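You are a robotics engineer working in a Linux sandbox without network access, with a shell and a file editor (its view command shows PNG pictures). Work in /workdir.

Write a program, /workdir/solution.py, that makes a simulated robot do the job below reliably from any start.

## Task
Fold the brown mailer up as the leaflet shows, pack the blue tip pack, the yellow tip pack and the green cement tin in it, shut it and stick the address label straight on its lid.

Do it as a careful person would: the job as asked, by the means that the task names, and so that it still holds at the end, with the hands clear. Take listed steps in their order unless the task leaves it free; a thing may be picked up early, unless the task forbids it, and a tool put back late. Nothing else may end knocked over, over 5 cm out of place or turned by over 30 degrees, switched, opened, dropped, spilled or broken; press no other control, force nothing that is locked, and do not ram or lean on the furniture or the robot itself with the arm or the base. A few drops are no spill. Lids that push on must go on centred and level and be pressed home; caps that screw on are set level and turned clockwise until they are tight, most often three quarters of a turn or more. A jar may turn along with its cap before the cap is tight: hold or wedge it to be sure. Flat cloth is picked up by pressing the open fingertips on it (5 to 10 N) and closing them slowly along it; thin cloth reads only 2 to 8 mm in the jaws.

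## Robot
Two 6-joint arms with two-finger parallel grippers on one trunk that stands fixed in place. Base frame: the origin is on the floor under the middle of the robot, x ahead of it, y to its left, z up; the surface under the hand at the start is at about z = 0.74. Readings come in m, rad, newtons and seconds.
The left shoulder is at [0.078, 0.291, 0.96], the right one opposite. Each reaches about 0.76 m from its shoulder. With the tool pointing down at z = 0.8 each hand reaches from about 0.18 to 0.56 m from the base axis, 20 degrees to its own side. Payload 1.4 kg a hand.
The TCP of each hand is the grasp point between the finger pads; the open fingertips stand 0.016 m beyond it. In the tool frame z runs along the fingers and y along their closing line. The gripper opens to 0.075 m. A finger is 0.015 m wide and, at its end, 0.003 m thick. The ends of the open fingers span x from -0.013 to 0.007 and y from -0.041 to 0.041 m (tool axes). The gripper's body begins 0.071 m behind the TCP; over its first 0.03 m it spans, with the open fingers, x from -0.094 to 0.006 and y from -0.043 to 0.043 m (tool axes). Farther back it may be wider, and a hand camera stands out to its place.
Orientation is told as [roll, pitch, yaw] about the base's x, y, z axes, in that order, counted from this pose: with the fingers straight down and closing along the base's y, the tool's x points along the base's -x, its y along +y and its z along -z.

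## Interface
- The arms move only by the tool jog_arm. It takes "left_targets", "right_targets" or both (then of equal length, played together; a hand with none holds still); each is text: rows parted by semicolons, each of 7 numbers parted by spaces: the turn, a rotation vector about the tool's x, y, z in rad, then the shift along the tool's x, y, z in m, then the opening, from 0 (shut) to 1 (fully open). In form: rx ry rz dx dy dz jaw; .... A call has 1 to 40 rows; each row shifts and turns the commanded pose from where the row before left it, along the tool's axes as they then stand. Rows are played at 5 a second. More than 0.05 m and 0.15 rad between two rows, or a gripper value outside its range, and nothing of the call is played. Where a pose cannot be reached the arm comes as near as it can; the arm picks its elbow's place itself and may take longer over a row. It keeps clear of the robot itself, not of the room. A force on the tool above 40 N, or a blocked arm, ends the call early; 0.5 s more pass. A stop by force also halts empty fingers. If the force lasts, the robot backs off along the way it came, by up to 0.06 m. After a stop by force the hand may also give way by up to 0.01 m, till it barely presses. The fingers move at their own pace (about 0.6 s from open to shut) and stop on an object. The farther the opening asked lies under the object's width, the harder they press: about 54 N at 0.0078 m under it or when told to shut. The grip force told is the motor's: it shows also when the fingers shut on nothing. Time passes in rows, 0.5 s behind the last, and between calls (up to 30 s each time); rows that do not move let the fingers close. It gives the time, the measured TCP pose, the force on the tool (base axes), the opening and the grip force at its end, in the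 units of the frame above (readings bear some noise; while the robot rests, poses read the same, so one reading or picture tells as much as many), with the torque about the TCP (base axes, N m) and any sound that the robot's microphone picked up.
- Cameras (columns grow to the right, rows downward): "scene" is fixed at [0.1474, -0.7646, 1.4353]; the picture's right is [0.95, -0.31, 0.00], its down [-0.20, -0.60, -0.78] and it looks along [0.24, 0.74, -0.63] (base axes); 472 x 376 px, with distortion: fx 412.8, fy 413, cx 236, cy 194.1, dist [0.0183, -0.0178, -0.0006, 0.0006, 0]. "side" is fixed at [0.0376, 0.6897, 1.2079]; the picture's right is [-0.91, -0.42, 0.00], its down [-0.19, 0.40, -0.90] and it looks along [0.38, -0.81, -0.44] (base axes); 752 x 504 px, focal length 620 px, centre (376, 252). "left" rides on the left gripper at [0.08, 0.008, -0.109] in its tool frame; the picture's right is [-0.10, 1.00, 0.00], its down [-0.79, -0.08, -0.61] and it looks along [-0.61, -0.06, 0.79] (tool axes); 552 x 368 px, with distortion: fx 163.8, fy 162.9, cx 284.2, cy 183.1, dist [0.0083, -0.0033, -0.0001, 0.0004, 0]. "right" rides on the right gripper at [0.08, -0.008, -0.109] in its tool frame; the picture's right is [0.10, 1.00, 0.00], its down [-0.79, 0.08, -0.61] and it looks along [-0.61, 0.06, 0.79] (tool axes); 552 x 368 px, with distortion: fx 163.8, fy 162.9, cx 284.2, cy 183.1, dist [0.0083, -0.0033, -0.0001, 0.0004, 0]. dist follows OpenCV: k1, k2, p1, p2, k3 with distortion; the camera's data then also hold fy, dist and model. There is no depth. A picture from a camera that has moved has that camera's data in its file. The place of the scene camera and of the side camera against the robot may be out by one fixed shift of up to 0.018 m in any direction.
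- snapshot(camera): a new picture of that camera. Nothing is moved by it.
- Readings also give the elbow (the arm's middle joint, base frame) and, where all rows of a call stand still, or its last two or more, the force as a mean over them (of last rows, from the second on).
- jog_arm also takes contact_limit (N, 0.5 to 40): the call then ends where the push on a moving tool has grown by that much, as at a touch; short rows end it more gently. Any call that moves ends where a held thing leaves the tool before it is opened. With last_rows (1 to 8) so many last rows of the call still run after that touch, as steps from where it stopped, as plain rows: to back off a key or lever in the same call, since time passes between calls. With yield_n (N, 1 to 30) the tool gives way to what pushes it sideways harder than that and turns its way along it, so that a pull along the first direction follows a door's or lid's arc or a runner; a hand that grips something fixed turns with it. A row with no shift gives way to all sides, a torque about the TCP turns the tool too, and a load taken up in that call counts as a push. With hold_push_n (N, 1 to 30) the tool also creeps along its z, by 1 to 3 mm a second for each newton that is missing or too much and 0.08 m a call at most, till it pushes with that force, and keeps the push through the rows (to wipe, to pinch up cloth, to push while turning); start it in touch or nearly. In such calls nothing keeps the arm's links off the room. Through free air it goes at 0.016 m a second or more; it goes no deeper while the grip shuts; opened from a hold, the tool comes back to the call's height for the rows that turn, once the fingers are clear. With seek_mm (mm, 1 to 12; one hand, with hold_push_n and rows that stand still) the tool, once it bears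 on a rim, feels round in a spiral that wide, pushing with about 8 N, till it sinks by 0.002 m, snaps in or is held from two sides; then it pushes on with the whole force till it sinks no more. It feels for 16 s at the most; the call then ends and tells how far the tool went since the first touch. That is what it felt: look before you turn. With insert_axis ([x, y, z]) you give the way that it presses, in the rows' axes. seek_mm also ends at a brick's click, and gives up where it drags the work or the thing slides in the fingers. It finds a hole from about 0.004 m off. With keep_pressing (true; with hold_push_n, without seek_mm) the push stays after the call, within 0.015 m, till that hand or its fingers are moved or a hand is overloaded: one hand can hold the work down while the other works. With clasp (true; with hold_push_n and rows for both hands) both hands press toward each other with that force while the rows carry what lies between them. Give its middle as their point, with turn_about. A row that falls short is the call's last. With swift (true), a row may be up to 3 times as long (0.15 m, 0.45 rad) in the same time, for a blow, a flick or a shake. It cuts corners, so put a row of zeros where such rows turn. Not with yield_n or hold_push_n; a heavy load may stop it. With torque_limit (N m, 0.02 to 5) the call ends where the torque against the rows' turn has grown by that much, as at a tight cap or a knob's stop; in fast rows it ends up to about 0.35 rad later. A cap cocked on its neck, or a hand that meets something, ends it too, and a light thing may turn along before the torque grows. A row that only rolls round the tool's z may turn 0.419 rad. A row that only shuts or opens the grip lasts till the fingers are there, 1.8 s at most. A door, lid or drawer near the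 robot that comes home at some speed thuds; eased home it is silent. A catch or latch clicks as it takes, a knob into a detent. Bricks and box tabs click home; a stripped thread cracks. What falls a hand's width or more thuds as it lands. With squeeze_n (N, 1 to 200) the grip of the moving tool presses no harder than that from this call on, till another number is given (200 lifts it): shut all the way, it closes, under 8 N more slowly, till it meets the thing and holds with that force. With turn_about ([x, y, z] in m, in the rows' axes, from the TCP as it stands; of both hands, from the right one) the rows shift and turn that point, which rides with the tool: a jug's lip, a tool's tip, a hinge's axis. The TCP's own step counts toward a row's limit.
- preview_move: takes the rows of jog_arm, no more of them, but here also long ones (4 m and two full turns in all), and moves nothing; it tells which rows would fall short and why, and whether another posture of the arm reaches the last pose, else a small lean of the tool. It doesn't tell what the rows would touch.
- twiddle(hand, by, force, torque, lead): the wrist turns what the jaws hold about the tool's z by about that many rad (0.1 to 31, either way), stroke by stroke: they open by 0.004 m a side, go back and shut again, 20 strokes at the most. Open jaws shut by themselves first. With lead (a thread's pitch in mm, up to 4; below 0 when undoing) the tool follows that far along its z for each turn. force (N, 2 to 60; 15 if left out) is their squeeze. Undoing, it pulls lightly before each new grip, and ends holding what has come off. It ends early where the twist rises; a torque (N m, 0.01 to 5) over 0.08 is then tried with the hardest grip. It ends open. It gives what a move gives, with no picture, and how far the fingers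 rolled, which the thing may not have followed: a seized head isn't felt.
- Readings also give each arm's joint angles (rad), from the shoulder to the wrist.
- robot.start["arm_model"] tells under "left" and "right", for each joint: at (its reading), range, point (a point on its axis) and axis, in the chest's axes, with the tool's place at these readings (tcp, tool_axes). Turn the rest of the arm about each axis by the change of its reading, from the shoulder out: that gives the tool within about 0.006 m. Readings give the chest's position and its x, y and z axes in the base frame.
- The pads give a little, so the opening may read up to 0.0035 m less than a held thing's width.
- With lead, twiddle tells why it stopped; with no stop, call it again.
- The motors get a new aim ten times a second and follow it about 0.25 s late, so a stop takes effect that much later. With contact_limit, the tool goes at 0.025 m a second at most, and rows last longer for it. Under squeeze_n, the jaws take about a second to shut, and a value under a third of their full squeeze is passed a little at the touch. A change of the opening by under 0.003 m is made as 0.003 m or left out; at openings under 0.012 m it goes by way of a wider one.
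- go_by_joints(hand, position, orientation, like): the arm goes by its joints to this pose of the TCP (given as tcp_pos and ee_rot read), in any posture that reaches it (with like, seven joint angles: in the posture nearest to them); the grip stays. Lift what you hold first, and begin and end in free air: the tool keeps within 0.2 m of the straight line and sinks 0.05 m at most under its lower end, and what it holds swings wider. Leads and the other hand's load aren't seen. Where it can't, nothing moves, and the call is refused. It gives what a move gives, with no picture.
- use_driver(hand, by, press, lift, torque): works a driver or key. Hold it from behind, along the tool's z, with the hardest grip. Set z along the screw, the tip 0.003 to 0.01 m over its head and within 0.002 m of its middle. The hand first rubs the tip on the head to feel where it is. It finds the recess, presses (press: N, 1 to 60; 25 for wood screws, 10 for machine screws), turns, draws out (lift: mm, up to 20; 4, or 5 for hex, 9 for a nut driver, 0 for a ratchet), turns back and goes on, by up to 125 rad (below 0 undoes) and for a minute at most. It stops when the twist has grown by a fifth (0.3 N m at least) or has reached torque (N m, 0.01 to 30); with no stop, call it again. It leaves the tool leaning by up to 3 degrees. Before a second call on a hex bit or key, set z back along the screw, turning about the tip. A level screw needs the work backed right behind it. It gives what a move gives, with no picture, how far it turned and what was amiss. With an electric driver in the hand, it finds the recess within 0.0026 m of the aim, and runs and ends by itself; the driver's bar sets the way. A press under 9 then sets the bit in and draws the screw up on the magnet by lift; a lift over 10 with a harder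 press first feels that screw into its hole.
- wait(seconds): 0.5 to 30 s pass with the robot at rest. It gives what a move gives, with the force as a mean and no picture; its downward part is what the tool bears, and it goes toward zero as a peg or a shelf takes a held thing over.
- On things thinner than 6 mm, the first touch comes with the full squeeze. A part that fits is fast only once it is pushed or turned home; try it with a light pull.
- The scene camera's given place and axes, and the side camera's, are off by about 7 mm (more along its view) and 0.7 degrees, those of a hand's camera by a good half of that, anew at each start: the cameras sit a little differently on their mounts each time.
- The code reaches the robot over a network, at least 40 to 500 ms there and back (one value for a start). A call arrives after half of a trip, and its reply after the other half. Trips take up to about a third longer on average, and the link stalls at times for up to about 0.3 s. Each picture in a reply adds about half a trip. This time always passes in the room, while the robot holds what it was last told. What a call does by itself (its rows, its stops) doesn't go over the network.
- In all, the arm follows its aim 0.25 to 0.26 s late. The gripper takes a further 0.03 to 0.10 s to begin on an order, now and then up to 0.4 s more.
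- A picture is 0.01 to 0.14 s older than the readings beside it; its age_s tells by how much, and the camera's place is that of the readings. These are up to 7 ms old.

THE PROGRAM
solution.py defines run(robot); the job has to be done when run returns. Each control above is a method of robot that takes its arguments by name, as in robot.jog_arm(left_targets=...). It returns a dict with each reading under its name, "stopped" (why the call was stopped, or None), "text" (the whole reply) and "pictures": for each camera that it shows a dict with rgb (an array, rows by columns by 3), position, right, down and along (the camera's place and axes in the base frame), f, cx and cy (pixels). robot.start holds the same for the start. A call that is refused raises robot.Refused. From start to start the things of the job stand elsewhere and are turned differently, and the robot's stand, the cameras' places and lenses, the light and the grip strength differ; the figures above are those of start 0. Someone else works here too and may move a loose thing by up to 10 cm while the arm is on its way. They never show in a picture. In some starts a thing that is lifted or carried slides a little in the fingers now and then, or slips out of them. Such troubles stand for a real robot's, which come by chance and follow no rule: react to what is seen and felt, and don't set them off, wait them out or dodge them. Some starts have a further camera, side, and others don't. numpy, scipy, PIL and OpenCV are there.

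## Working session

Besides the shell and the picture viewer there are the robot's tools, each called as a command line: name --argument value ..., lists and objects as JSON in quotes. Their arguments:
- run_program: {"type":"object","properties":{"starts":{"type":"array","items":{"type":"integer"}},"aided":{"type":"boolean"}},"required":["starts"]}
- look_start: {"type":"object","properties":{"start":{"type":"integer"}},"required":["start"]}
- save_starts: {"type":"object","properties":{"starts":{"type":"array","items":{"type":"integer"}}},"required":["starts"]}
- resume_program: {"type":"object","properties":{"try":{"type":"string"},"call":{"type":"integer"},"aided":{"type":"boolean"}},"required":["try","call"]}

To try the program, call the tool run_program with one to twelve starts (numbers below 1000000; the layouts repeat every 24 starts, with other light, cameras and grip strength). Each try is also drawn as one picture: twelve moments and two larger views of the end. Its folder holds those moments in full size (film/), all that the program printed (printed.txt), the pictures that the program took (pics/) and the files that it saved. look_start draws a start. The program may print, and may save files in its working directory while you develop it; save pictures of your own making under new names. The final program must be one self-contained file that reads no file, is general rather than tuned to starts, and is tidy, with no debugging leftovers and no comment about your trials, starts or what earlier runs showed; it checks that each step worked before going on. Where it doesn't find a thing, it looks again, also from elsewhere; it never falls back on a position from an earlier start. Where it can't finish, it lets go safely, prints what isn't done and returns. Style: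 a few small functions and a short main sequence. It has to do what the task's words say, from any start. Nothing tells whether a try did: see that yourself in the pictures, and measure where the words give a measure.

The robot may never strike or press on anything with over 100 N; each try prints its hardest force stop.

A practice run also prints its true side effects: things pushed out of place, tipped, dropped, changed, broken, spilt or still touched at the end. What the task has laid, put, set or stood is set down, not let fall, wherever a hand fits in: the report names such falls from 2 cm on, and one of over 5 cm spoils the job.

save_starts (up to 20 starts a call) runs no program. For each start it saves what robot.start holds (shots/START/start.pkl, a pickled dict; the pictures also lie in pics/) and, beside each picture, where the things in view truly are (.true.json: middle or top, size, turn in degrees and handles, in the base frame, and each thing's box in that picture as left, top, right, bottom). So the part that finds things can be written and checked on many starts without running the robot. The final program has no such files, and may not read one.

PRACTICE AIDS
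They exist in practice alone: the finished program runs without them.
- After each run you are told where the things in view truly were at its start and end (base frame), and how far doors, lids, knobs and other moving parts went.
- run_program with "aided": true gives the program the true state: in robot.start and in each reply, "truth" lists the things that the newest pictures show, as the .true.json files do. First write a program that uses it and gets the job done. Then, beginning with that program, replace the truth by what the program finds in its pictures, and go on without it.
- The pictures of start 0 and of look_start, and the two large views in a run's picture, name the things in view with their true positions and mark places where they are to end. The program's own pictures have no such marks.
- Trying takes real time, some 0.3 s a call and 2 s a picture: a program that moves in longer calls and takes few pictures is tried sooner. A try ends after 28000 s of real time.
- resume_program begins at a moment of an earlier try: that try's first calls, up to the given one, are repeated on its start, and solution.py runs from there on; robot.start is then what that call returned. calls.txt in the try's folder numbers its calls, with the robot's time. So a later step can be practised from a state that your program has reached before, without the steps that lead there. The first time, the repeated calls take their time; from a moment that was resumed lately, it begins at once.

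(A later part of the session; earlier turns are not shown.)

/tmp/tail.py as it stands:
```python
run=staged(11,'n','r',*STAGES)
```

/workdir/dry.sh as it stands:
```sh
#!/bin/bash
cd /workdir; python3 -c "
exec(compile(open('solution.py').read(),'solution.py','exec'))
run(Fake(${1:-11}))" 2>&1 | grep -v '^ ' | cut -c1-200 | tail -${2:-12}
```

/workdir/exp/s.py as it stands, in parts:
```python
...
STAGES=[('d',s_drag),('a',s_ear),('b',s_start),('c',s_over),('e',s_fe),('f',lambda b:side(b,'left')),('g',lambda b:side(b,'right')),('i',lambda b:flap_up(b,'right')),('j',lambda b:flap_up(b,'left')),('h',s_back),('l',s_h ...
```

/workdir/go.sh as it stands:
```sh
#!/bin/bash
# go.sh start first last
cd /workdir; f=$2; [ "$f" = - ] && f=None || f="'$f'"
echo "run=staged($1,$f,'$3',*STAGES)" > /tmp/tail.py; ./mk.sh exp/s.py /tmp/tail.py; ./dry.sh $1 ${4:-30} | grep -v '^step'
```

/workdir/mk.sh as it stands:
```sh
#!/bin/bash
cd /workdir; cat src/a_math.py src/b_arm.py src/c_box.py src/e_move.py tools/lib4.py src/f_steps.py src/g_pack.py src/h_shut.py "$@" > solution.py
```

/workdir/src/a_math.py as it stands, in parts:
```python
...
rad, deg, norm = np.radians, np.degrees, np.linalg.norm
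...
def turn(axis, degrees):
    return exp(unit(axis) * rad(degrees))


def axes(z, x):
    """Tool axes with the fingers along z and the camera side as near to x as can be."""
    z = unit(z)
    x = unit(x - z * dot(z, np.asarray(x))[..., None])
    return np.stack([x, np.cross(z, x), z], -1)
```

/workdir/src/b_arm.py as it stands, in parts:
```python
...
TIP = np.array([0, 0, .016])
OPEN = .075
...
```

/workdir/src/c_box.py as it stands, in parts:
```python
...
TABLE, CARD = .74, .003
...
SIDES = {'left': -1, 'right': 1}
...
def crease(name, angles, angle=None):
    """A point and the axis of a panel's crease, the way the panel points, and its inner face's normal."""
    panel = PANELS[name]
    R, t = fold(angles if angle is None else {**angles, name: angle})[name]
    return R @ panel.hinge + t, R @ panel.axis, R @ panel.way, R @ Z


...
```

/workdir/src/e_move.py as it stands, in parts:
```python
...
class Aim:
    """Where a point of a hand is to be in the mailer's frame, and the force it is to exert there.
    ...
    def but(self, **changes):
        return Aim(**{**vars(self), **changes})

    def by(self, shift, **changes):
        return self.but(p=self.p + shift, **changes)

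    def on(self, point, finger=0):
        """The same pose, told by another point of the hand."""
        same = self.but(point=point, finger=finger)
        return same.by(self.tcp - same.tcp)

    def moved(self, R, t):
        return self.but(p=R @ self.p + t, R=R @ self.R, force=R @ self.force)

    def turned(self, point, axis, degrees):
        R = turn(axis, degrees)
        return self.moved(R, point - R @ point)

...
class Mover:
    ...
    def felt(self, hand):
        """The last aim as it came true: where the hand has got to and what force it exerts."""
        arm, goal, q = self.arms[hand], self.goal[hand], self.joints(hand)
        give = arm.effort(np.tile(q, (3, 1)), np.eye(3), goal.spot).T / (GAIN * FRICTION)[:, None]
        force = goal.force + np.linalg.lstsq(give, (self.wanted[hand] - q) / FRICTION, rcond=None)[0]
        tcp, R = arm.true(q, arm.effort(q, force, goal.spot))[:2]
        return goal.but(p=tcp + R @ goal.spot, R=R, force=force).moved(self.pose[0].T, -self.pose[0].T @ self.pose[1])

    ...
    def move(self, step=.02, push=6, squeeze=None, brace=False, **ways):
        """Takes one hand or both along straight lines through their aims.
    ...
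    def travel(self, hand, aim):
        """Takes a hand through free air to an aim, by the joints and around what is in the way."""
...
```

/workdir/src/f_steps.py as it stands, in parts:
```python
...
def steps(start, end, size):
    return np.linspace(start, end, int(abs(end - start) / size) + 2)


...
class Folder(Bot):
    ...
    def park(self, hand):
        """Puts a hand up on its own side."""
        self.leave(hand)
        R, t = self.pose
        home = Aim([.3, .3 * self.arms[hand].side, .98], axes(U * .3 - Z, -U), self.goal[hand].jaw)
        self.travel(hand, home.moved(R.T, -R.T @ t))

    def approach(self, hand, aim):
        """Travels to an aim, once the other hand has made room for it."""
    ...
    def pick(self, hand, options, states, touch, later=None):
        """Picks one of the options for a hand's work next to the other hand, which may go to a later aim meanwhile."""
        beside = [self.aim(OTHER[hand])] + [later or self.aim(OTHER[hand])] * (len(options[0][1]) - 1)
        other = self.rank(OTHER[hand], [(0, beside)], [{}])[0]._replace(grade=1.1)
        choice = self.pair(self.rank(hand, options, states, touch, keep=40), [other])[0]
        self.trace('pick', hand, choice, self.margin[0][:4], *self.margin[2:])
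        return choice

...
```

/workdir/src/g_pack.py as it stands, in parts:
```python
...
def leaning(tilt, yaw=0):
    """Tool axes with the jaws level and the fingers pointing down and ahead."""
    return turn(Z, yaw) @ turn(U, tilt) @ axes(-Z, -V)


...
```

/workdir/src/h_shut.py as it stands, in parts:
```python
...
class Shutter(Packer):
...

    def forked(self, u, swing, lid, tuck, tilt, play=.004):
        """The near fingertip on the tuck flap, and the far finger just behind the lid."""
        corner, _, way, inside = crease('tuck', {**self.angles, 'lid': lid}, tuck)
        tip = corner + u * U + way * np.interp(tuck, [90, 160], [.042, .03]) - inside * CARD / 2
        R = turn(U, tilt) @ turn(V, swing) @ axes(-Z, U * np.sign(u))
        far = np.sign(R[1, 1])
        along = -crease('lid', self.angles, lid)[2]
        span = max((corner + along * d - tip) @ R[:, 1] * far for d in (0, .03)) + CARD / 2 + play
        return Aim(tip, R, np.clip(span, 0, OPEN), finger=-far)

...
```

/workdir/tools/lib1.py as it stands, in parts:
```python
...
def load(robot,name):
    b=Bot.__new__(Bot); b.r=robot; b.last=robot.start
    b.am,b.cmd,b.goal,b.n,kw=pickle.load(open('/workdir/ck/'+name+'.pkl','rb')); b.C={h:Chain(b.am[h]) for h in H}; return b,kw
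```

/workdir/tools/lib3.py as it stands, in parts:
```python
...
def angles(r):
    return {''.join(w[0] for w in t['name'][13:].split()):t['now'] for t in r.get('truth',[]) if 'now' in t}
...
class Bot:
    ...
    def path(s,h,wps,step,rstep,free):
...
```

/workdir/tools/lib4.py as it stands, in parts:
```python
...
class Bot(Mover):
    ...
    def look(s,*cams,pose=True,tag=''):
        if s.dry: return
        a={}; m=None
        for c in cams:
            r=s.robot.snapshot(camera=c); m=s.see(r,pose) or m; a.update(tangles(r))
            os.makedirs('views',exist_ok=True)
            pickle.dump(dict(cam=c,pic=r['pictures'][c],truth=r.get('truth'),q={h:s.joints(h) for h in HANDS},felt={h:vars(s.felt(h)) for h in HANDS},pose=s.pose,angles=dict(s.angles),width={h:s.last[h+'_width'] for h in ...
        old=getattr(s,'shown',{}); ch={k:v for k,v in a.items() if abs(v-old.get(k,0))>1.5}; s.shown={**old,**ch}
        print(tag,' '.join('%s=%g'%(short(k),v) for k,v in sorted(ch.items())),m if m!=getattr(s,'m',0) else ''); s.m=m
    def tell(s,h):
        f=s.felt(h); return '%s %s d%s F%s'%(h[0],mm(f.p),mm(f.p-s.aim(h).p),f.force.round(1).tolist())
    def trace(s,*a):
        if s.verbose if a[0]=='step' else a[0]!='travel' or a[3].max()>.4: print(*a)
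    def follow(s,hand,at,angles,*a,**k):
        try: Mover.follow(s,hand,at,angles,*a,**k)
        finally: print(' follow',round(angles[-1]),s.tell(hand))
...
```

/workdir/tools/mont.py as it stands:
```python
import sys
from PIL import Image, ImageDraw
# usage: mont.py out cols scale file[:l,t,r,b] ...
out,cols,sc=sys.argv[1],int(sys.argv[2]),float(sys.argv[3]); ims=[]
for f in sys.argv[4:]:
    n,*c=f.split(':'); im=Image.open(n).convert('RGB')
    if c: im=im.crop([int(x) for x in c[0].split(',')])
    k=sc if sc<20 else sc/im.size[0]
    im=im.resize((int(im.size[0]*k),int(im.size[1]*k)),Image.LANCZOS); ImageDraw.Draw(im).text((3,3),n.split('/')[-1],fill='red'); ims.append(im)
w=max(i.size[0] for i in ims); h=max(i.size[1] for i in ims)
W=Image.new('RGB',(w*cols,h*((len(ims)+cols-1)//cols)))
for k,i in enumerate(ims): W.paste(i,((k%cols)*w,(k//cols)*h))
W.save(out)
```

resume_program --try "runs/078_start11" --call 362 --aided true

```text
start 11: the program ran to its end; ended at 757 s after 75 calls; force stops 0; side effects: parcel lid is still touched; picture: runs/081_start11/film.png
truly, at the start (base frame, m): brown mailer middle [0.421, -0.001, 0.741], turned -98.0 degrees; blue tip pack middle [0.369, 0.274, 0.749], turned -116.0 degrees; brown mailer inside top [0.425, -0.001, 0.743], turned -98.0 degrees; yellow tip pack middle [0.551, 0.285, 0.749], turned 166.0 degrees; green cement tin middle [0.632, 0.184, 0.748], turned 66.0 degrees; address label middle [0.54, -0.367, 0.815], turned -99.0 degrees; brown mailer right front ear middle [0.313, -0.107, 0.741], turned to -0.0 degrees (shut 90.0, open 0.0); brown mailer right outer wall middle [0.402, -0.135, 0.741], turned to -0.0 degrees (shut 90.0, open 0.0); brown mailer right wall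 top middle [0.396, -0.174, 0.741], turned to 0.0 degrees (shut 90.0, open 0.0); brown mailer right inner wall middle [0.391, -0.213, 0.741], turned to 0.0 degrees (shut 90.0, open 0.0); brown mailer front wall middle [0.329, 0.012, 0.741], turned to -0.0 degrees (shut 90.0, open 0.0); brown mailer right back ear middle [0.495, -0.133, 0.741], turned to 0.0 degrees (shut 90.0, open 0.0); brown mailer back wall middle [0.513, -0.014, 0.741], turned to -0.0 degrees (shut 90.0, open 0.0); brown mailer left front ear middle [0.347, 0.131, 0.741], turned to -0.0 degrees (shut 90.0, open 0.0); brown mailer right lid wing middle [0.587, -0.139, 0.741], turned to 0.0 degrees (shut 90.0, open 0.0); brown mailer left outer wall middle [0.439, 0.133, 0.741], turned to -0.0 degrees (shut 90.0, open 0.0)
truly, at the end (base frame, m): brown mailer middle [0.389, 0.001, 0.741], turned -90.0 degrees; blue tip pack middle [0.391, -0.034, 0.752], turned 179.0 degrees; brown mailer inside top [0.393, 0.001, 0.743], turned -90.0 degrees; yellow tip pack middle [0.386, 0.036, 0.752], turned -179.0 degrees; green cement tin middle [0.362, 0.001, 0.77], turned 66.0 degrees; address label middle [0.54, -0.367, 0.815], turned -99.0 degrees; brown mailer tuck flap middle [0.352, 0.001, 0.872], turned to 101.0 degrees (shut 90.0, open 0.0); brown mailer lid middle [0.408, 0.001, 0.856], turned to 39.7 degrees (shut 90.0, open 0.0); brown mailer left lid wing middle [0.388, 0.089, 0.838], turned to 88.3 degrees (shut 90.0, open 0.0); brown mailer front wall middle [0.332, 0.001, 0.778], turned to 89.3 degrees (shut 90.0, open 0.0); brown mailer left wall top middle [0.388, 0.097, 0.815], turned to 90.2 degrees (shut 90.0, open 0.0); brown mailer right lid wing middle [0.389, -0.086, 0.838], turned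 to 88.3 degrees (shut 90.0, open 0.0); brown mailer left front ear middle [0.357, 0.096, 0.777], turned to 89.5 degrees (shut 90.0, open 0.0); brown mailer left inner wall middle [0.388, 0.093, 0.779], turned to 89.2 degrees (shut 90.0, open 0.0); brown mailer left outer wall middle [0.388, 0.1, 0.778], turned to 89.6 degrees (shut 90.0, open 0.0); brown mailer back wall middle [0.445, 0.002, 0.778], turned to 91.0 degrees (shut 90.0, open 0.0)
truly, parts that move: brown mailer right front ear turns from 90 (shut) to 0 (open) degrees: -0 at the start, -0 to 89.5 on the way, 89.5 at the end; brown mailer right outer wall turns from 90 (shut) to 0 (open) degrees: -0 at the start, -0 to 89.6 on the way, 89.6 at the end; brown mailer right wall top turns from 90 (shut) to 0 (open) degrees: 0 at the start, 0 to 89.9 on the way, 89.8 at the end; brown mailer right inner wall turns from 90 (shut) to 0 (open) degrees: 0 at the start, 0 to 89.5 on the way, 89.5 at the end; brown mailer front wall turns from 90 (shut) to 0 (open) degrees: -0 at the start, -0 to 89.5 on the way, 89.3 at the end; brown mailer right back ear turns from 90 (shut) to 0 (open) degrees: 0 at the start, 0 to 0 on the way, 0 at the end; brown mailer back wall turns from 90 (shut) to 0 (open) degrees: -0 at the start, -0 to 91 on the way, 91 at the end; brown mailer left front ear turns from 90 (shut) to 0 (open) degrees: -0 at the start, -0 to 89.5 on the way, 89.5 at the end
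pick left 2 [0.061 0.092 0.107 0.01 ] 0.337 0.313
pinch 0.0021 l [-55, 58, 214] d[2, -1, -3] F[-1.3, -0.2, 0.7]
  ([0.421, -0.002, 0.741], -90.0, 0)
pick right 3 [0.413 0.089 0.105 0.019] 0.095 0.072
wing (-0.008, 1, -24)
 follow 165 r [42, 42, 135] d[3, -1, -3] F[-0.4, 1.0, 0.4]
 rw=164.7 ([0.421, -0.002, 0.742], -90.0, 0)
 rw=85.9 ([0.421, -0.002, 0.741], -90.0, 0)
CK o 379
pick right 1 [0.15  0.088 0.116 0.006] 0.155 0.172
pinch 0.0021 r [59, 57, 216] d[2, -1, -1] F[-1.9, 1.9, -0.0]
  ([0.421, -0.003, 0.742], -90.0, 0)
pick left 11 [0.394 0.089 0.104 0.019] 0.094 0.067
wing (0.008, -1, 24)
 follow 165 l [-37, 33, 128] d[3, -9, -10] F[-0.3, -1.3, 1.5]
 lw=156.8 
 lw=82.1 
turned r [58, 33, 185] d[1, -8, 0] F[-4.2, 3.9, -9.0]
 l=5 t=79.4 ([0.419, -0.004, 0.742], -88.0, 0)
 l=1.3 t=40.1 ([0.421, -0.002, 0.741], -90.0, 0)
CK p 404
  
pick left 0 [0.372 0.097 0.04  0.024] 0.148 0.127
fork (np.float64(-0.02), np.int64(0))
pushed l [-20, 21, 175] d[0, -4, 10] F[0.2, 1.9, -6.5]
 l=6.6 t=109.3 
sandwich 0.0036 l [-19, 14, 162] d[1, -1, 17] F[0.4, 2.7, -11.7]
 lw=85.8 l=25.3 t=172 
swung 0.0036 l [-17, -1, 144] d[3, 0, 12] F[0.6, 3.5, -8.4]
 lw=88.4 l=45 rw=88.4 ([0.432, -0.004, 0.741], -90.0, 0)
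swung 0.0036 l [-17, -21, 106] d[3, -1, 5] F[0.0, 2.4, -5.2]
 l=70.8 ([0.436, -0.004, 0.741], -90.0, 0)
opened l [-12, -8, 125] d[8, 11, 19] F[-0.5, -0.9, -6.2]
 b=91 f=87.2 l=49.2 t=101.6 ([0.423, -0.004, 0.75], -89.0, 9)
closed l [-11, 5, 116] d[9, 31, 41] F[0.9, -0.8, -13.0] 0
  ([0.415, -0.004, 0.741], -88.0, 0)
closed l [-12, 6, 116] d[8, 32, 41] F[0.8, -1.1, -19.3] 0
  
closed l [-10, 6, 118] d[10, 32, 43] F[0.8, -0.4, -30.2] 0
  
 f=89.3 l=39.7 ([0.389, 0.001, 0.741], -90.0, 0)
CK r 437
```

```bash
cd /workdir; python3 - <<'E'
p='src/h_shut.py'; s=open(p).read()
a=s.index('    def forked')
s=s[:a]+'''    def forked(self, u, swing, lid, tuck, tilt, play=.008):
        """The near fingertip on the tuck flap, and the far finger just behind the lid."""
        corner, _, way, inside = crease('tuck', {**self.angles, 'lid': lid}, tuck)
        tip = corner + u * U + way * .042 - inside * CARD / 2
        R = turn(U, tilt) @ turn(V, swing) @ axes(-Z, U * np.sign(u))
        far, along = np.sign(R[1, 1]), crease('lid', self.angles, lid)[2]
        span = max((corner - along * d - tip) @ R[:, 1] * far for d in (0, .04)) + CARD / 2 + play
        return Aim(tip, R, np.clip(span, 0, OPEN), -Z * np.interp(tuck, [50, 100], [0, 4]), finger=-far)

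    def shut_lid(self, hand):
        """Folds the tuck flap under the lid between two fingers, and swings the lid down until the flap is behind the front wall."""
        start = self.angles['tuck']
        marks = [(0, start, 22), (4, 90, 22), (4, 122, 22), (26, 165, 22, 0), (70, 165, 66, 0)]
        ways = list(product(SIDES[hand] * np.array([.02, .04]), SIDES[hand] * np.array([0, 12, 24, 36])))
        options = [(abs(swing) / 200, [self.forked(u, swing, *m) for m in marks]) for u, swing in ways]
        at = partial(self.forked, *ways[self.pick(hand, options, [{'lid': m[0], 'tuck': m[1]} for m in marks], ['lid', 'tuck'])])
        self.trace('fork', at.args)
        self.approach(hand, at(*marks[0]).by(Z * .02 + V * .012))
        self.follow(hand, lambda a: at(4, a, 22), steps(start, 122, 22)); self.look(hand, 'side', pose=False)
        held = at(*marks[3]).on(TIP).but(jaw=0, force=-5 * Z)
        self.move(**{hand: [at(12, 137, 22, .004), at(20, 152, 22, 0), held, held, held]}, step=.01, squeeze=25)
        self.trace('sandwich', self.last[hand + '_width'], self.tell(hand)); self.look(hand, 'side')
        hinge, held = crease('lid', self.angles)[0], self.felt(hand)
        lid = self.angles['lid']
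        self.move(**{hand: [held.turned(hinge, U, a - lid).but(force=-Z * np.interp(a, [26, 45], [6, 3])) for a in steps(lid, 70, 6)]}, step=.01)
        self.trace('swung', self.last[hand + '_width'], self.tell(hand)); self.look(hand, 'side')
        self.press_lid(hand)

    def press_lid(self, hand):
        """Lets the tuck flap spring against the front wall, and pushes the lid home with the far finger."""
        held, lid = self.felt(hand), self.angles['lid']
        far, tilt = np.sign(held.R[1, 1]), deg(np.arctan2(held.R[1, 2], -held.R[2, 2]))

        def at(a, lean, jaw, force):
            hinge, _, way, inside = crease('lid', self.angles, a)
            return Aim(hinge + U * held.p[0] + way * .075 - inside * CARD / 2, turn(U, lean - tilt) @ held.R, jaw, -force * Z, finger=far)
        self.move(**{hand: [at(lid, tilt, .01, 3), at(lid, 42, .03, 4), at(lid, 22, .05, 4), at(lid, 18, .07, 4)]}, step=.01)
        self.trace('opened', self.tell(hand)); self.look(hand, 'side', 'scene', pose=False)
        self.clicks = 0
        self.move(**{hand: [at(a, 18, .07, 5) for a in steps(lid, 90, 4)]}, step=.004)
        self.trace('closed', self.tell(hand), self.clicks); self.look(hand, 'side', pose=False)
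        for f in 10, 20:
            self.move(**{hand: [at(90, 18, .07, f)] * 2}, push=3)
            self.trace('closed', self.tell(hand), self.clicks); self.look(hand, 'side', pose=False)
        self.move(**{hand: [at(90, 18, .07, 0), at(90, 18, .07, 0).by(Z * .06)]})
'''
open(p,'w').write(s)
E
sed -i "s/print(tag,' '.join/s.dry or print(tag,' '.join/" tools/lib4.py; ./go.sh 11 p r 40 | grep -vE '^(pinch|swung|closed)'
```

```text
pick left 0 [0.368 0.084 0.044 0.014] 0.162 0.143
fork (np.float64(-0.02), np.int64(0))
sandwich 0.075 l [-20, 22, 134] d[0, 0, 0] F[0.0, 0.0, -5.0]
FAILED the left hand cannot reach
```

```bash
cd /workdir && python3 - <<'E'
p='src/h_shut.py'; s=open(p).read()
s=s.replace("        self.trace('sandwich'","        self.angles.update(lid=26, tuck=168)\n        self.trace('sandwich'").replace("        self.trace('swung'","        self.angles['lid'] = 70\n        self.trace('swung'")
open(p,'w').write(s)
E
./go.sh 11 p r 40 | grep -vE '^(pinch|swung|closed)'
```

```text
pick left 0 [0.368 0.084 0.044 0.014] 0.162 0.143
fork (np.float64(-0.02), np.int64(0))
sandwich 0.075 l [-20, 22, 134] d[0, 0, 0] F[0.0, 0.0, -5.0]
opened l [-20, -13, 102] d[0, 0, 0] F[0.0, 0.0, -4.0]
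CK r 417
```

resume_program --try "runs/081_start11" --call 404 --aided true

```text
start 11: the program ran to its end; ended at 759 s after 32 calls; force stops 0; side effects: none; picture: runs/082_start11/film.png
truly, at the start (base frame, m): brown mailer middle [0.421, -0.001, 0.741], turned -98.0 degrees; blue tip pack middle [0.369, 0.274, 0.749], turned -116.0 degrees; brown mailer inside top [0.425, -0.001, 0.743], turned -98.0 degrees; yellow tip pack middle [0.551, 0.285, 0.749], turned 166.0 degrees; green cement tin middle [0.632, 0.184, 0.748], turned 66.0 degrees; address label middle [0.54, -0.367, 0.815], turned -99.0 degrees; brown mailer right front ear middle [0.313, -0.107, 0.741], turned to -0.0 degrees (shut 90.0, open 0.0); brown mailer right outer wall middle [0.402, -0.135, 0.741], turned to -0.0 degrees (shut 90.0, open 0.0); brown mailer right wall top middle [0.396, -0.174, 0.741], turned to 0.0 degrees (shut 90.0, open 0.0); brown mailer right inner wall middle [0.391, -0.213, 0.741], turned to 0.0 degrees (shut 90.0, open 0.0); brown mailer front wall middle [0.329, 0.012, 0.741], turned to -0.0 degrees (shut 90.0, open 0.0); brown mailer right back ear middle [0.495, -0.133, 0.741], turned to 0.0 degrees (shut 90.0, open 0.0); brown mailer back wall middle [0.513, -0.014, 0.741], turned to -0.0 degrees (shut 90.0, open 0.0); brown mailer left front ear middle [0.347, 0.131, 0.741], turned to -0.0 degrees (shut 90.0, open 0.0); brown mailer right lid wing middle [0.587, -0.139, 0.741], turned to 0.0 degrees (shut 90.0, open 0.0); brown mailer left outer wall middle [0.439, 0.133, 0.741], turned to -0.0 degrees (shut 90.0, open 0.0)
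truly, at the end (base frame, m): brown mailer middle [0.391, -0.003, 0.741], turned -89.0 degrees; blue tip pack middle [0.397, -0.04, 0.752], turned -179.0 degrees; brown mailer inside top [0.395, -0.003, 0.743], turned -89.0 degrees; yellow tip pack middle [0.39, 0.031, 0.752], turned -178.0 degrees; green cement tin middle [0.39, -0.005, 0.769], turned 67.0 degrees; address label middle [0.54, -0.367, 0.815], turned -99.0 degrees; brown mailer tuck flap middle [0.349, -0.004, 0.863], turned to 100.9 degrees (shut 90.0, open 0.0); brown mailer lid middle [0.406, -0.003, 0.853], turned to 45.2 degrees (shut 90.0, open 0.0); brown mailer left lid wing middle [0.386, 0.084, 0.833], turned to 88.4 degrees (shut 90.0, open 0.0); brown mailer left wall top middle [0.388, 0.092, 0.815], turned to 90.3 degrees (shut 90.0, open 0.0); brown mailer front wall middle [0.334, -0.005, 0.778], turned to 89.4 degrees (shut 90.0, open 0.0); brown mailer right lid wing middle [0.39, -0.091, 0.833], turned to 88.4 degrees (shut 90.0, open 0.0); brown mailer left inner wall middle [0.388, 0.088, 0.779], turned to 89.1 degrees (shut 90.0, open 0.0); brown mailer left outer wall middle [0.388, 0.095, 0.778], turned to 89.6 degrees (shut 90.0, open 0.0); brown mailer back wall middle [0.447, -0.002, 0.778], turned to 91.0 degrees (shut 90.0, open 0.0); brown mailer right wall top middle [0.393, -0.098, 0.815], turned to 89.9 degrees (shut 90.0, open 0.0)
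truly, parts that move: brown mailer right front ear turns from 90 (shut) to 0 (open) degrees: -0 at the start, -0 to 89.5 on the way, 89.5 at the end; brown mailer right outer wall turns from 90 (shut) to 0 (open) degrees: -0 at the start, -0 to 89.6 on the way, 89.6 at the end; brown mailer right wall top turns from 90 (shut) to 0 (open) degrees: 0 at the start, 0 to 89.9 on the way, 89.9 at the end; brown mailer right inner wall turns from 90 (shut) to 0 (open) degrees: 0 at the start, 0 to 89.5 on the way, 89.5 at the end; brown mailer front wall turns from 90 (shut) to 0 (open) degrees: -0 at the start, -0 to 89.4 on the way, 89.4 at the end; brown mailer right back ear turns from 90 (shut) to 0 (open) degrees: 0 at the start, 0 to 0 on the way, 0 at the end; brown mailer back wall turns from 90 (shut) to 0 (open) degrees: -0 at the start, -0 to 91.1 on the way, 91 at the end; brown mailer left front ear turns from 90 (shut) to 0 (open) degrees: -0 at the start, -0 to 89.5 on the way, 89.5 at the end
  ([0.421, -0.002, 0.741], -90.0, 0)
pick left 0 [0.372 0.084 0.044 0.014] 0.162 0.142
fork (np.float64(-0.02), np.int64(0))
 follow 122 l [-19, 13, 157] d[1, 0, -3] F[0.3, 1.3, -5.2]
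 l=6.7 t=128.4 
sandwich 0.0118 l [-16, 23, 134] d[4, 3, 0] F[-0.2, -0.4, -5.4]
 lw=84.1 l=22.3 t=172 ([0.418, -0.003, 0.741], -90.0, 0)
swung 0.0082 l [-17, -9, 92] d[0, -1, -1] F[0.9, 1.8, -2.5]
 lw=88.9 l=71.4 rw=88.9 ([0.417, -0.004, 0.741], -90.0, 0)
opened l [-13, -11, 99] d[5, 5, 0] F[-0.3, -0.9, -4.3]
 l=62.1 t=106.4 ([0.395, -0.005, 0.741], -88.0, 0)
closed l [-13, -9, 95] d[5, 11, 20] F[0.3, 1.2, -8.6] 0
 l=65.3 t=109 
closed l [-11, -9, 93] d[7, 11, 18] F[0.2, 0.9, -13.5] 0
 f=87.2 l=68.3 
closed l [-11, -11, 87] d[7, 9, 12] F[-0.3, 0.1, -20.5] 0
 f=84.1 l=77.5 t=103.3 ([0.394, -0.005, 0.742], -88.0, 0)
 f=89.4 l=45.2 t=100.9 ([0.391, -0.003, 0.741], -89.0, 0)
CK r 436
```

```bash
cd /workdir && ls runs/082_start11/pics | grep side.png | tail -7; python3 tools/mont.py v/a.png 3 1.3 $(ls runs/082_start11/pics/*side.png | tail -7 | head -6| sed 's/$/:250,130,560,430/')
```

```text
484_side.png
487_side.png
490_side.png
494_side.png
497_side.png
500_side.png
503_side.png
```

View /workdir/v/a.png

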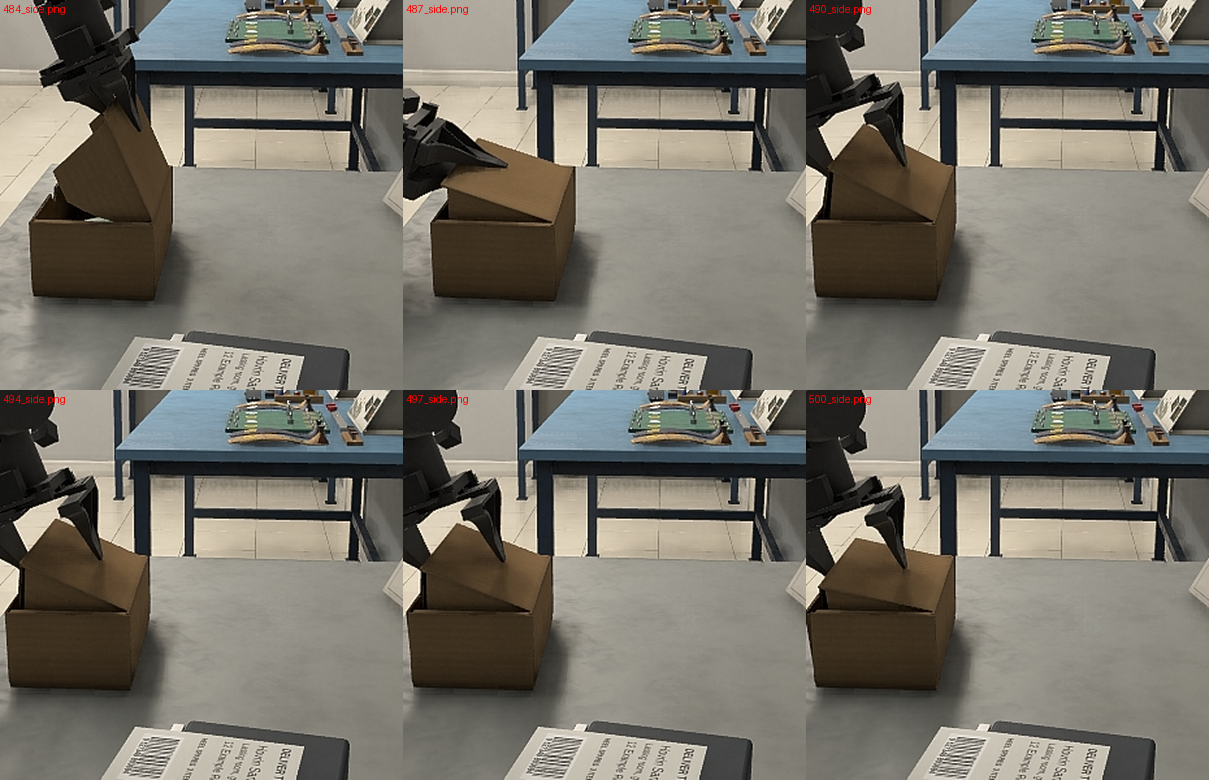

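```bash
cd /workdir && python3 - <<'E'
p='src/h_shut.py'; s=open(p).read()
s=s.replace("self.move(**{hand: [at(lid, tilt, .01, 3), at(lid, 42, .03, 4), at(lid, 22, .05, 4), at(lid, 18, .07, 4)]}, step=.01)",
"self.move(**{hand: [at(lid, tilt, .01, 3), at(lid, tilt - 10, .025, 3), at(lid, 14, .036, 3)]}, step=.01); self.trace('upright', self.tell(hand)); self.look(hand, 'side', pose=False)\n        self.move(**{hand: at(lid, 14, .07, 3)})")
s=s.replace("steps(lid, 70, 6)","steps(lid, 67, 6)").replace("['lid'] = 70","['lid'] = 67").replace(", 18, .07",", 14, .07")
open(p,'w').write(s)
E
./go.sh 11 p r 40 | tail -3
```

```text
closed l [-20, -18, 77] d[0, 0, 0] F[0.0, 0.0, -10.0] 0
closed l [-20, -18, 77] d[0, 0, 0] F[0.0, 0.0, -20.0] 0
CK r 418
```

resume_program --try "runs/081_start11" --call 404 --aided true

```text
start 11: the program ran to its end; ended at 761 s after 35 calls; force stops 0; side effects: none; picture: runs/083_start11/film.png
truly, at the start (base frame, m): brown mailer middle [0.421, -0.001, 0.741], turned -98.0 degrees; blue tip pack middle [0.369, 0.274, 0.749], turned -116.0 degrees; brown mailer inside top [0.425, -0.001, 0.743], turned -98.0 degrees; yellow tip pack middle [0.551, 0.285, 0.749], turned 166.0 degrees; green cement tin middle [0.632, 0.184, 0.748], turned 66.0 degrees; address label middle [0.54, -0.367, 0.815], turned -99.0 degrees; brown mailer right front ear middle [0.313, -0.107, 0.741], turned to -0.0 degrees (shut 90.0, open 0.0); brown mailer right outer wall middle [0.402, -0.135, 0.741], turned to -0.0 degrees (shut 90.0, open 0.0); brown mailer right wall top middle [0.396, -0.174, 0.741], turned to 0.0 degrees (shut 90.0, open 0.0); brown mailer right inner wall middle [0.391, -0.213, 0.741], turned to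 0.0 degrees (shut 90.0, open 0.0); brown mailer front wall middle [0.329, 0.012, 0.741], turned to -0.0 degrees (shut 90.0, open 0.0); brown mailer right back ear middle [0.495, -0.133, 0.741], turned to 0.0 degrees (shut 90.0, open 0.0); brown mailer back wall middle [0.513, -0.014, 0.741], turned to -0.0 degrees (shut 90.0, open 0.0); brown mailer left front ear middle [0.347, 0.131, 0.741], turned to -0.0 degrees (shut 90.0, open 0.0); brown mailer right lid wing middle [0.587, -0.139, 0.741], turned to 0.0 degrees (shut 90.0, open 0.0); brown mailer left outer wall middle [0.439, 0.133, 0.741], turned to -0.0 degrees (shut 90.0, open 0.0)
truly, at the end (base frame, m): brown mailer middle [0.401, -0.002, 0.741], turned -88.0 degrees; blue tip pack middle [0.407, -0.041, 0.752], turned -178.0 degrees; green cement tin middle [0.4, -0.006, 0.769], turned 68.0 degrees; address label middle [0.54, -0.367, 0.815], turned -99.0 degrees; brown mailer tuck flap middle [0.351, -0.004, 0.82], turned to 104.9 degrees (shut 90.0, open 0.0); brown mailer lid middle [0.405, -0.002, 0.834], turned to 68.4 degrees (shut 90.0, open 0.0); brown mailer left lid wing middle [0.393, 0.085, 0.808], turned to 88.9 degrees (shut 90.0, open 0.0); brown mailer front wall middle [0.345, -0.004, 0.778], turned to 89.4 degrees (shut 90.0, open 0.0); brown mailer left wall top middle [0.398, 0.093, 0.815], turned to 90.3 degrees (shut 90.0, open 0.0); brown mailer right lid wing middle [0.399, -0.09, 0.808], turned to 88.9 degrees (shut 90.0, open 0.0); brown mailer left outer wall middle [0.398, 0.096, 0.778], turned to 89.6 degrees (shut 90.0, open 0.0); brown mailer right wall top middle [0.405, -0.097, 0.815], turned to 89.9 degrees (shut 90.0, open 0.0); brown mailer back wall middle [0.457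, 0.0, 0.778], turned to 91.0 degrees (shut 90.0, open 0.0); brown mailer right front ear middle [0.373, -0.098, 0.777], turned to 89.5 degrees (shut 90.0, open 0.0); brown mailer right outer wall middle [0.405, -0.101, 0.778], turned to 89.6 degrees (shut 90.0, open 0.0); label feeder middle [0.565, -0.371, 0.777], turned -99.0 degrees
truly, parts that move: brown mailer right front ear turns from 90 (shut) to 0 (open) degrees: -0 at the start, -0 to 89.5 on the way, 89.5 at the end; brown mailer right outer wall turns from 90 (shut) to 0 (open) degrees: -0 at the start, -0 to 89.6 on the way, 89.6 at the end; brown mailer right wall top turns from 90 (shut) to 0 (open) degrees: 0 at the start, 0 to 89.9 on the way, 89.9 at the end; brown mailer right inner wall turns from 90 (shut) to 0 (open) degrees: 0 at the start, 0 to 0 on the way, 0 at the end; brown mailer front wall turns from 90 (shut) to 0 (open) degrees: -0 at the start, -0 to 89.4 on the way, 89.4 at the end; brown mailer right back ear turns from 90 (shut) to 0 (open) degrees: 0 at the start, 0 to 0 on the way, 0 at the end; brown mailer back wall turns from 90 (shut) to 0 (open) degrees: -0 at the start, -0 to 91.1 on the way, 91 at the end; brown mailer left front ear turns from 90 (shut) to 0 (open) degrees: -0 at the start, -0 to 89.5 on the way, 89.5 at the end
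  ([0.421, -0.002, 0.741], -90.0, 0)
pick left 0 [0.372 0.084 0.044 0.014] 0.162 0.142
fork (np.float64(-0.02), np.int64(0))
 follow 122 l [-20, 12, 158] d[0, -1, -2] F[0.4, 1.8, -5.2]
 l=7.5 t=126.7 
sandwich 0.0086 l [-17, 23, 132] d[3, 4, -1] F[-0.1, -0.7, -4.9]
 lw=84.3 l=22.6 t=172 ([0.417, -0.003, 0.741], -90.0, 0)
swung 0.0084 l [-18, -6, 96] d[0, -1, -1] F[0.7, 1.6, -2.9]
 lw=88.8 l=67.6 rw=88.8 ([0.416, -0.003, 0.741], -90.0, 0)
upright l [-18, -9, 107] d[0, 6, 3] F[0.4, -0.6, -4.1]
 l=60.1 t=137.8 ([0.405, -0.002, 0.741], -88.0, 0)
opened l [-17, -10, 102] d[1, 4, -1] F[0.1, -0.9, -3.4]
 l=63.5 t=106.6 ([0.403, -0.002, 0.741], -88.0, 0)
closed l [-16, -19, 74] d[2, 2, -1] F[0.1, 0.0, -4.7] 0
 l=91.5 t=95.1 ([0.401, -0.002, 0.741], -88.0, 0)
closed l [-16, -18, 74] d[3, 2, -1] F[-0.1, -0.2, -9.6] 0
  
closed l [-15, -18, 74] d[3, 2, -1] F[-0.1, -0.1, -20.0] 0
  
 l=68.4 t=104.9 
CK r 439
```

```bash
cd /workdir; python3 - <<'E'
p='src/h_shut.py'; s=open(p).read()
a=s.index('    def forked')
s=s[:a]+'''    def corner(self, lid, tuck):
        """Where the near fingertip bears on the tuck flap, the lid's front corner, and where the far tip bears on the lid."""
        crest, _, way, inside = crease('tuck', {**self.angles, 'lid': lid}, tuck)
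        along, under = crease('lid', self.angles, lid)[2:]
        return crest + way * .035 - inside * CARD / 2, crest - under * CARD / 2, crest - along * .027 - under * CARD / 2

    def forked(self, u, swing, lid, tuck, tilt, play=.008):
        """The near fingertip on the tuck flap, and the far finger behind the lid."""
        near, *behind = self.corner(lid, tuck)
        R = turn(U, tilt) @ turn(V, swing) @ axes(-Z, U * np.sign(u))
        far = np.sign(R[1, 1])
        span = ((behind - near) @ R[:, 1] * far).max() + play
        return Aim(near + u * U, R, span, -Z * np.interp(tuck, [50, 100], [0, 5]), finger=-far)

    def shut_lid(self, hand):
        """Folds the tuck flap in between two fingers, and swings the lid down until the flap is behind the front wall."""
        start = self.angles['tuck']
        marks = [(0, start, 22), (4, 90, 22), (4, 120, 22), (22, 140, 22, 0), (68, 140, 68, 0)]
        ways = list(product(SIDES[hand] * np.array([.02, .04]), SIDES[hand] * np.array([0, 12, 24, 36])))
        options = [(abs(swing) / 200, [self.forked(u, swing, *m) for m in marks]) for u, swing in ways]
        way = ways[self.pick(hand, options, [{'lid': m[0], 'tuck': m[1]} for m in marks], ['lid', 'tuck'])]
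        at = partial(self.forked, *way)
        self.trace('fork', at.args)
        self.approach(hand, at(*marks[0]).by(Z * .02 + V * .012))
        self.follow(hand, lambda a: at(4, a, 22), steps(start, 120, 22)); self.look(hand, 'side', pose=False)
        self.move(**{hand: [at(12, 130, 22, .004), at(*marks[3])]}, step=.01, squeeze=200)
        self.angles.update(lid=22, tuck=140)
        self.trace('sandwich', self.last[hand + '_width'], self.tell(hand)); self.look(hand, 'side')
        hinge, held, lid = crease('lid', self.angles)[0], self.felt(hand), self.angles['lid']
        self.move(**{hand: [held.turned(hinge, U, a - lid).but(force=-Z * np.interp(a, [26, 45], [6, 3])) for a in steps(lid, 68, 6)]}, step=.01)
        self.angles['lid'] = 68
        self.trace('swung', self.last[hand + '_width'], self.tell(hand)); self.look(hand, 'side')
        self.press_lid(hand, way[0], at(0, 0, 0).R)

    def press_lid(self, hand, u, upright):
        """Lets the tuck flap spring against the front wall, and pushes the lid home with the far finger."""
        def at(lid, tilt, jaw, force=4):
            return Aim(self.corner(lid, 0)[2] + u * U, turn(U, tilt) @ upright, jaw, -force * Z, finger=np.sign(upright[1, 1]))

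        def easing(tuck):
            near, _, far = self.corner(68, tuck)
            return at(68, deg(np.arctan2((far - near)[2], (far - near)[1])), norm(far - near) if tuck > 120 else .036)
        self.move(**{hand: [easing(a) for a in (138, 125, 110)] + [at(68, 14, .038)]}, step=.01); self.trace('upright', self.tell(hand)); self.look(hand, 'side', pose=False)
        self.move(**{hand: at(68, 14, .07)})
        self.trace('opened', self.tell(hand)); self.look(hand, 'side', 'scene', pose=False)
        self.clicks = 0
        self.move(**{hand: [at(a, 14, .07, 5) for a in steps(68, 90, 4)]}, step=.004)
        self.trace('closed', self.tell(hand), self.clicks); self.look(hand, 'side', pose=False)
        for f in 10, 22:
            self.move(**{hand: [at(90, 14, .07, f)] * 2}, push=3)
            self.trace('closed', self.tell(hand), self.clicks); self.look(hand, 'side', pose=False)
        self.move(**{hand: [at(90, 14, .07, 0), at(90, 14, .07, 0).by(Z * .06)]})
'''
open(p,'w').write(s)
E
./go.sh 11 p r 40 | grep -vE '^(pinch|swung|closed)'
```

```text
pick left 0 [0.388 0.081 0.027 0.01 ] 0.158 0.139
fork (np.float64(-0.02), np.int64(0))
sandwich 0.075 l [-20, 4, 144] d[0, 0, 0] F[0.0, 0.0, -5.0]
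upright l [-20, -19, 107] d[0, 0, 0] F[0.0, 0.0, -4.0]
opened l [-20, -19, 107] d[0, 0, 0] F[0.0, 0.0, -4.0]
CK r 418
```

resume_program --try "runs/081_start11" --call 404 --aided true

```text
start 11: the program ran to its end; ended at 760 s after 35 calls; force stops 0; side effects: none; picture: runs/084_start11/film.png
truly, at the start (base frame, m): brown mailer middle [0.421, -0.001, 0.741], turned -98.0 degrees; blue tip pack middle [0.369, 0.274, 0.749], turned -116.0 degrees; brown mailer inside top [0.425, -0.001, 0.743], turned -98.0 degrees; yellow tip pack middle [0.551, 0.285, 0.749], turned 166.0 degrees; green cement tin middle [0.632, 0.184, 0.748], turned 66.0 degrees; address label middle [0.54, -0.367, 0.815], turned -99.0 degrees; brown mailer right front ear middle [0.313, -0.107, 0.741], turned to -0.0 degrees (shut 90.0, open 0.0); brown mailer right outer wall middle [0.402, -0.135, 0.741], turned to -0.0 degrees (shut 90.0, open 0.0); brown mailer right wall top middle [0.396, -0.174, 0.741], turned to 0.0 degrees (shut 90.0, open 0.0); brown mailer right inner wall middle [0.391, -0.213, 0.741], turned to 0.0 degrees (shut 90.0, open 0.0); brown mailer front wall middle [0.329, 0.012, 0.741], turned to -0.0 degrees (shut 90.0, open 0.0); brown mailer right back ear middle [0.495, -0.133, 0.741], turned to 0.0 degrees (shut 90.0, open 0.0); brown mailer back wall middle [0.513, -0.014, 0.741], turned to -0.0 degrees (shut 90.0, open 0.0); brown mailer left front ear middle [0.347, 0.131, 0.741], turned to -0.0 degrees (shut 90.0, open 0.0); brown mailer right lid wing middle [0.587, -0.139, 0.741], turned to 0.0 degrees (shut 90.0, open 0.0); brown mailer left outer wall middle [0.439, 0.133, 0.741], turned to -0.0 degrees (shut 90.0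, open 0.0)
truly, at the end (base frame, m): brown mailer middle [0.415, -0.002, 0.741], turned -87.0 degrees; address label middle [0.54, -0.367, 0.815], turned -99.0 degrees; brown mailer lid middle [0.415, -0.002, 0.812], turned to 91.1 degrees (shut 90.0, open 0.0); brown mailer left wall top middle [0.411, 0.093, 0.815], turned to 90.3 degrees (shut 90.0, open 0.0); brown mailer front wall middle [0.358, -0.005, 0.778], turned to 89.3 degrees (shut 90.0, open 0.0); brown mailer tuck flap middle [0.361, -0.004, 0.777], turned to 88.5 degrees (shut 90.0, open 0.0); brown mailer left lid wing middle [0.413, 0.085, 0.785], turned to 89.2 degrees (shut 90.0, open 0.0); brown mailer left inner wall middle [0.411, 0.089, 0.779], turned to 89.1 degrees (shut 90.0, open 0.0); brown mailer left outer wall middle [0.411, 0.097, 0.778], turned to 89.6 degrees (shut 90.0, open 0.0); brown mailer back wall middle [0.471, 0.001, 0.778], turned to 91.0 degrees (shut 90.0, open 0.0); brown mailer right wall top middle [0.42, -0.097, 0.815], turned to 89.9 degrees (shut 90.0, open 0.0); brown mailer right lid wing middle [0.421, -0.089, 0.785], turned to 89.2 degrees (shut 90.0, open 0.0); brown mailer right inner wall middle [0.419, -0.093, 0.779], turned to 89.6 degrees (shut 90.0, open 0.0); brown mailer right outer wall middle [0.42, -0.1, 0.778], turned to 89.6 degrees (shut 90.0, open 0.0); label feeder middle [0.565, -0.371, 0.777], turned -99.0 degrees; white dye bottle middle [0.385, -0.58, 0.782], turned -90.0 degrees
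truly, parts that move: brown mailer right front ear turns from 90 (shut) to 0 (open) degrees: -0 at the start, -0 to -0 on the way, -0 at the end; brown mailer right outer wall turns from 90 (shut) to 0 (open) degrees: -0 at the start, -0 to 89.6 on the way, 89.6 at the end; brown mailer right wall top turns from 90 (shut) to 0 (open) degrees: 0 at the start, 0 to 89.9 on the way, 89.9 at the end; brown mailer right inner wall turns from 90 (shut) to 0 (open) degrees: 0 at the start, 0 to 89.6 on the way, 89.6 at the end; brown mailer front wall turns from 90 (shut) to 0 (open) degrees: -0 at the start, -0 to 89.4 on the way, 89.3 at the end; brown mailer right back ear turns from 90 (shut) to 0 (open) degrees: 0 at the start, 0 to 0 on the way, 0 at the end; brown mailer back wall turns from 90 (shut) to 0 (open) degrees: -0 at the start, -0 to 91.1 on the way, 91 at the end; brown mailer left front ear turns from 90 (shut) to 0 (open) degrees: -0 at the start, -0 to 89.5 on the way, 89.5 at the end
  ([0.421, -0.002, 0.741], -90.0, 0)
pick left 4 [0.451 0.079 0.026 0.009] 0.178 0.16
fork (np.float64(-0.04), np.int64(0))
 follow 120 l [-39, 19, 164] d[1, 1, -1] F[0.0, 1.9, -6.5]
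 l=5.8 t=128.9 
sandwich 0.0251 l [-37, 1, 146] d[3, -1, 4] F[-0.2, 0.8, -6.9]
 l=20.9 t=138.4 
swung 0.0255 l [-37, -35, 79] d[0, -1, -5] F[0.8, 0.7, -1.2]
 lw=88.9 l=71.7 rw=88.9 t=136.6 ([0.421, -0.002, 0.742], -90.0, 0)
upright l [-36, -24, 97] d[4, -3, -8] F[-0.5, -0.4, -2.2]
 l=74.5 t=101.7 ([0.422, -0.004, 0.741], -90.0, 0)
opened l [-38, -23, 97] d[2, -2, -9] F[-0.3, -0.6, -1.8]
  ([0.415, -0.002, 0.741], -87.0, 0)
closed l [-37, -27, 74] d[3, 0, -1] F[-0.2, 0.4, -5.1] 0
 l=91.4 t=88.3 
closed l [-37, -26, 73] d[3, 1, -2] F[-0.1, -0.1, -9.4] 0
  
closed l [-36, -26, 74] d[4, 1, -1] F[-0.2, 0.0, -22.1] 0
  
  
CK r 439
```

```bash
cd /workdir; grep -h -A0 -o '{"name": "\(address label\|label feeder\)[^}]*}' runs/084_start11/pics/*.true.json shots/11/pics/*.true.json 2>/dev/null | sort | uniq | head; python3 - <<'E'
import pickle,glob
for f in sorted(glob.glob('/workdir/runs/084_start11/views/*.pkl'))[-3:]:
    d=pickle.load(open(f,'rb'))
    for t in d['truth']:
        if 'label' in t['name']: print(d['cam'],t)
E
python3 - <<'E'
import sys; sys.path.insert(0,'/workdir')
from solution import *
print(open('/workdir/tools/layouts.py').read()[:1500])
E
```

```text
--
{"name": "address label", "centre": [0.54, -0.367, 0.815], "size": [0.076, 0.114, 0.0], "yaw": -99.0, "tilt": 0, "foot_top_z": [0.814, 0.816], "box": [-9, 233, 8, 244]}
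{"name": "address label", "centre": [0.54, -0.367, 0.815], "size": [0.076, 0.114, 0.0], "yaw": -99.0, "tilt": 0, "foot_top_z": [0.814, 0.816], "box": [150, 190, 188, 222]}
{"name": "address label", "centre": [0.54, -0.367, 0.815], "size": [0.076, 0.114, 0.0], "yaw": -99.0, "tilt": 0, "foot_top_z": [0.814, 0.816], "box": [162, 276, 223, 338]}
{"name": "address label", "centre": [0.54, -0.367, 0.815], "size": [0.076, 0.114, 0.0], "yaw": -99.0, "tilt": 0, "foot_top_z": [0.814, 0.816], "box": [326, 389, 484, 453]}
left {'name': 'address label', 'centre': [0.54, -0.367, 0.815], 'size': [0.076, 0.114, 0.0], 'yaw': -99.0, 'tilt': 0, 'foot_top_z': [0.814, 0.816]}
side {'name': 'address label', 'centre': [0.54, -0.367, 0.815], 'size': [0.076, 0.114, 0.0], 'yaw': -99.0, 'tilt': 0, 'foot_top_z': [0.814, 0.816]}
scene {'name': 'address label', 'centre': [0.54, -0.367, 0.815], 'size': [0.076, 0.114, 0.0], 'yaw': -99.0, 'tilt': 0, 'foot_top_z': [0.814, 0.816]}
import json,glob,numpy as np,cv2,sys,pickle
sys.path.insert(0,'/workdir/tools')
from fit1 import outline
L={}
for s in range(24):
    d={}
    for f in glob.glob(f'/workdir/shots/{s}/pics/*.true.json'):
        for t in json.load(open(f))['things']: d[t['name']]=t
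    L[s]=d
if __name__=='__main__':
  S=230; tiles=[]
  for s in range(24):
    W,Hh=260,200; px=lambda p:np.round(np.c_[W/2-np.array(p)[:,1]*S,Hh-(np.array(p)[:,0]-.08)*S]*8).astype(np.int32)
    # rectified scene picture as background
    j=json.load(open(f'/workdir/shots/{s}/pics/000_scene.json')); im=cv2.imread(f'/workdir/shots/{s}/pics/000_scene.png')
    st=pickle.load(open(f'/workdir/shots/{s}/start.pkl','rb')); c=st['pictures']['scene']; im=np.ascontiguousarray(c['rgb'][...,::-1])
    yy,xx=np.mgrid[:Hh,:W]; P=np.stack([(Hh-yy)/S+.08,(W/2-xx)/S,0*xx+.74],-1)-c['position']; z=P@np.array(c['along'])
    im=cv2.remap(im,(c['f']*(P@np.array(c['right']))/z+c['cx']).astype('f4'),(c['f']*(P@np.array(c['down']))/z+c['cy']).astype('f4'),cv2.INTER_LINEAR)
    for n,t in L[s].items():
        a=np.radians(t.get('yaw',0)); R=np.array([[np.cos(a),-np.sin(a)],[np.sin(a),np.cos(a)]])
        if n=='brown mailer': P=outline()
        elif 'mailer' in n: continue
        else: P=np.array([[1,1],[1,-1],[-1,-1],[-1,1]])*t['size'][:2]/2
        cv2.polylines(im,[px(P@R.T+t['centre'][:2])],True,(0,255,255) if n=='brown mailer' else (0,0,255),1,cv2.LINE_AA,3)
    cv2.polylines(im,[px([[.16,.5],[.16,-.5]])],False,(255,0,0),1,cv2.L
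```

```bash
cd /workdir && cat >> exp/s.py <<'E'

def s_peek(b):
    b.park('left'); R,t=b.pose; c,yaw=b.things['address label']
    for k,(d,h,tilt,roll) in enumerate([(.11,.04,40,0),(.1,.0,65,0),(.1,-.01,62,90)]):
        w=turn(Z,yaw)@V
        aim=Aim(c-w*d+Z*h,leaning(tilt,yaw)@turn(Z,roll),OPEN).moved(R.T,-R.T@t)
        try: b.travel('right',aim); b.look('right')
        except Failed as e: print(k,e)
    b.travel('right',Aim([.6,-.1,.9],leaning(50,-75),OPEN).moved(R.T,-R.T@t)); b.look('right','side')
STAGES+=[('z',s_peek)]
E
./go.sh 11 r z
```

```text
CK z 444
```

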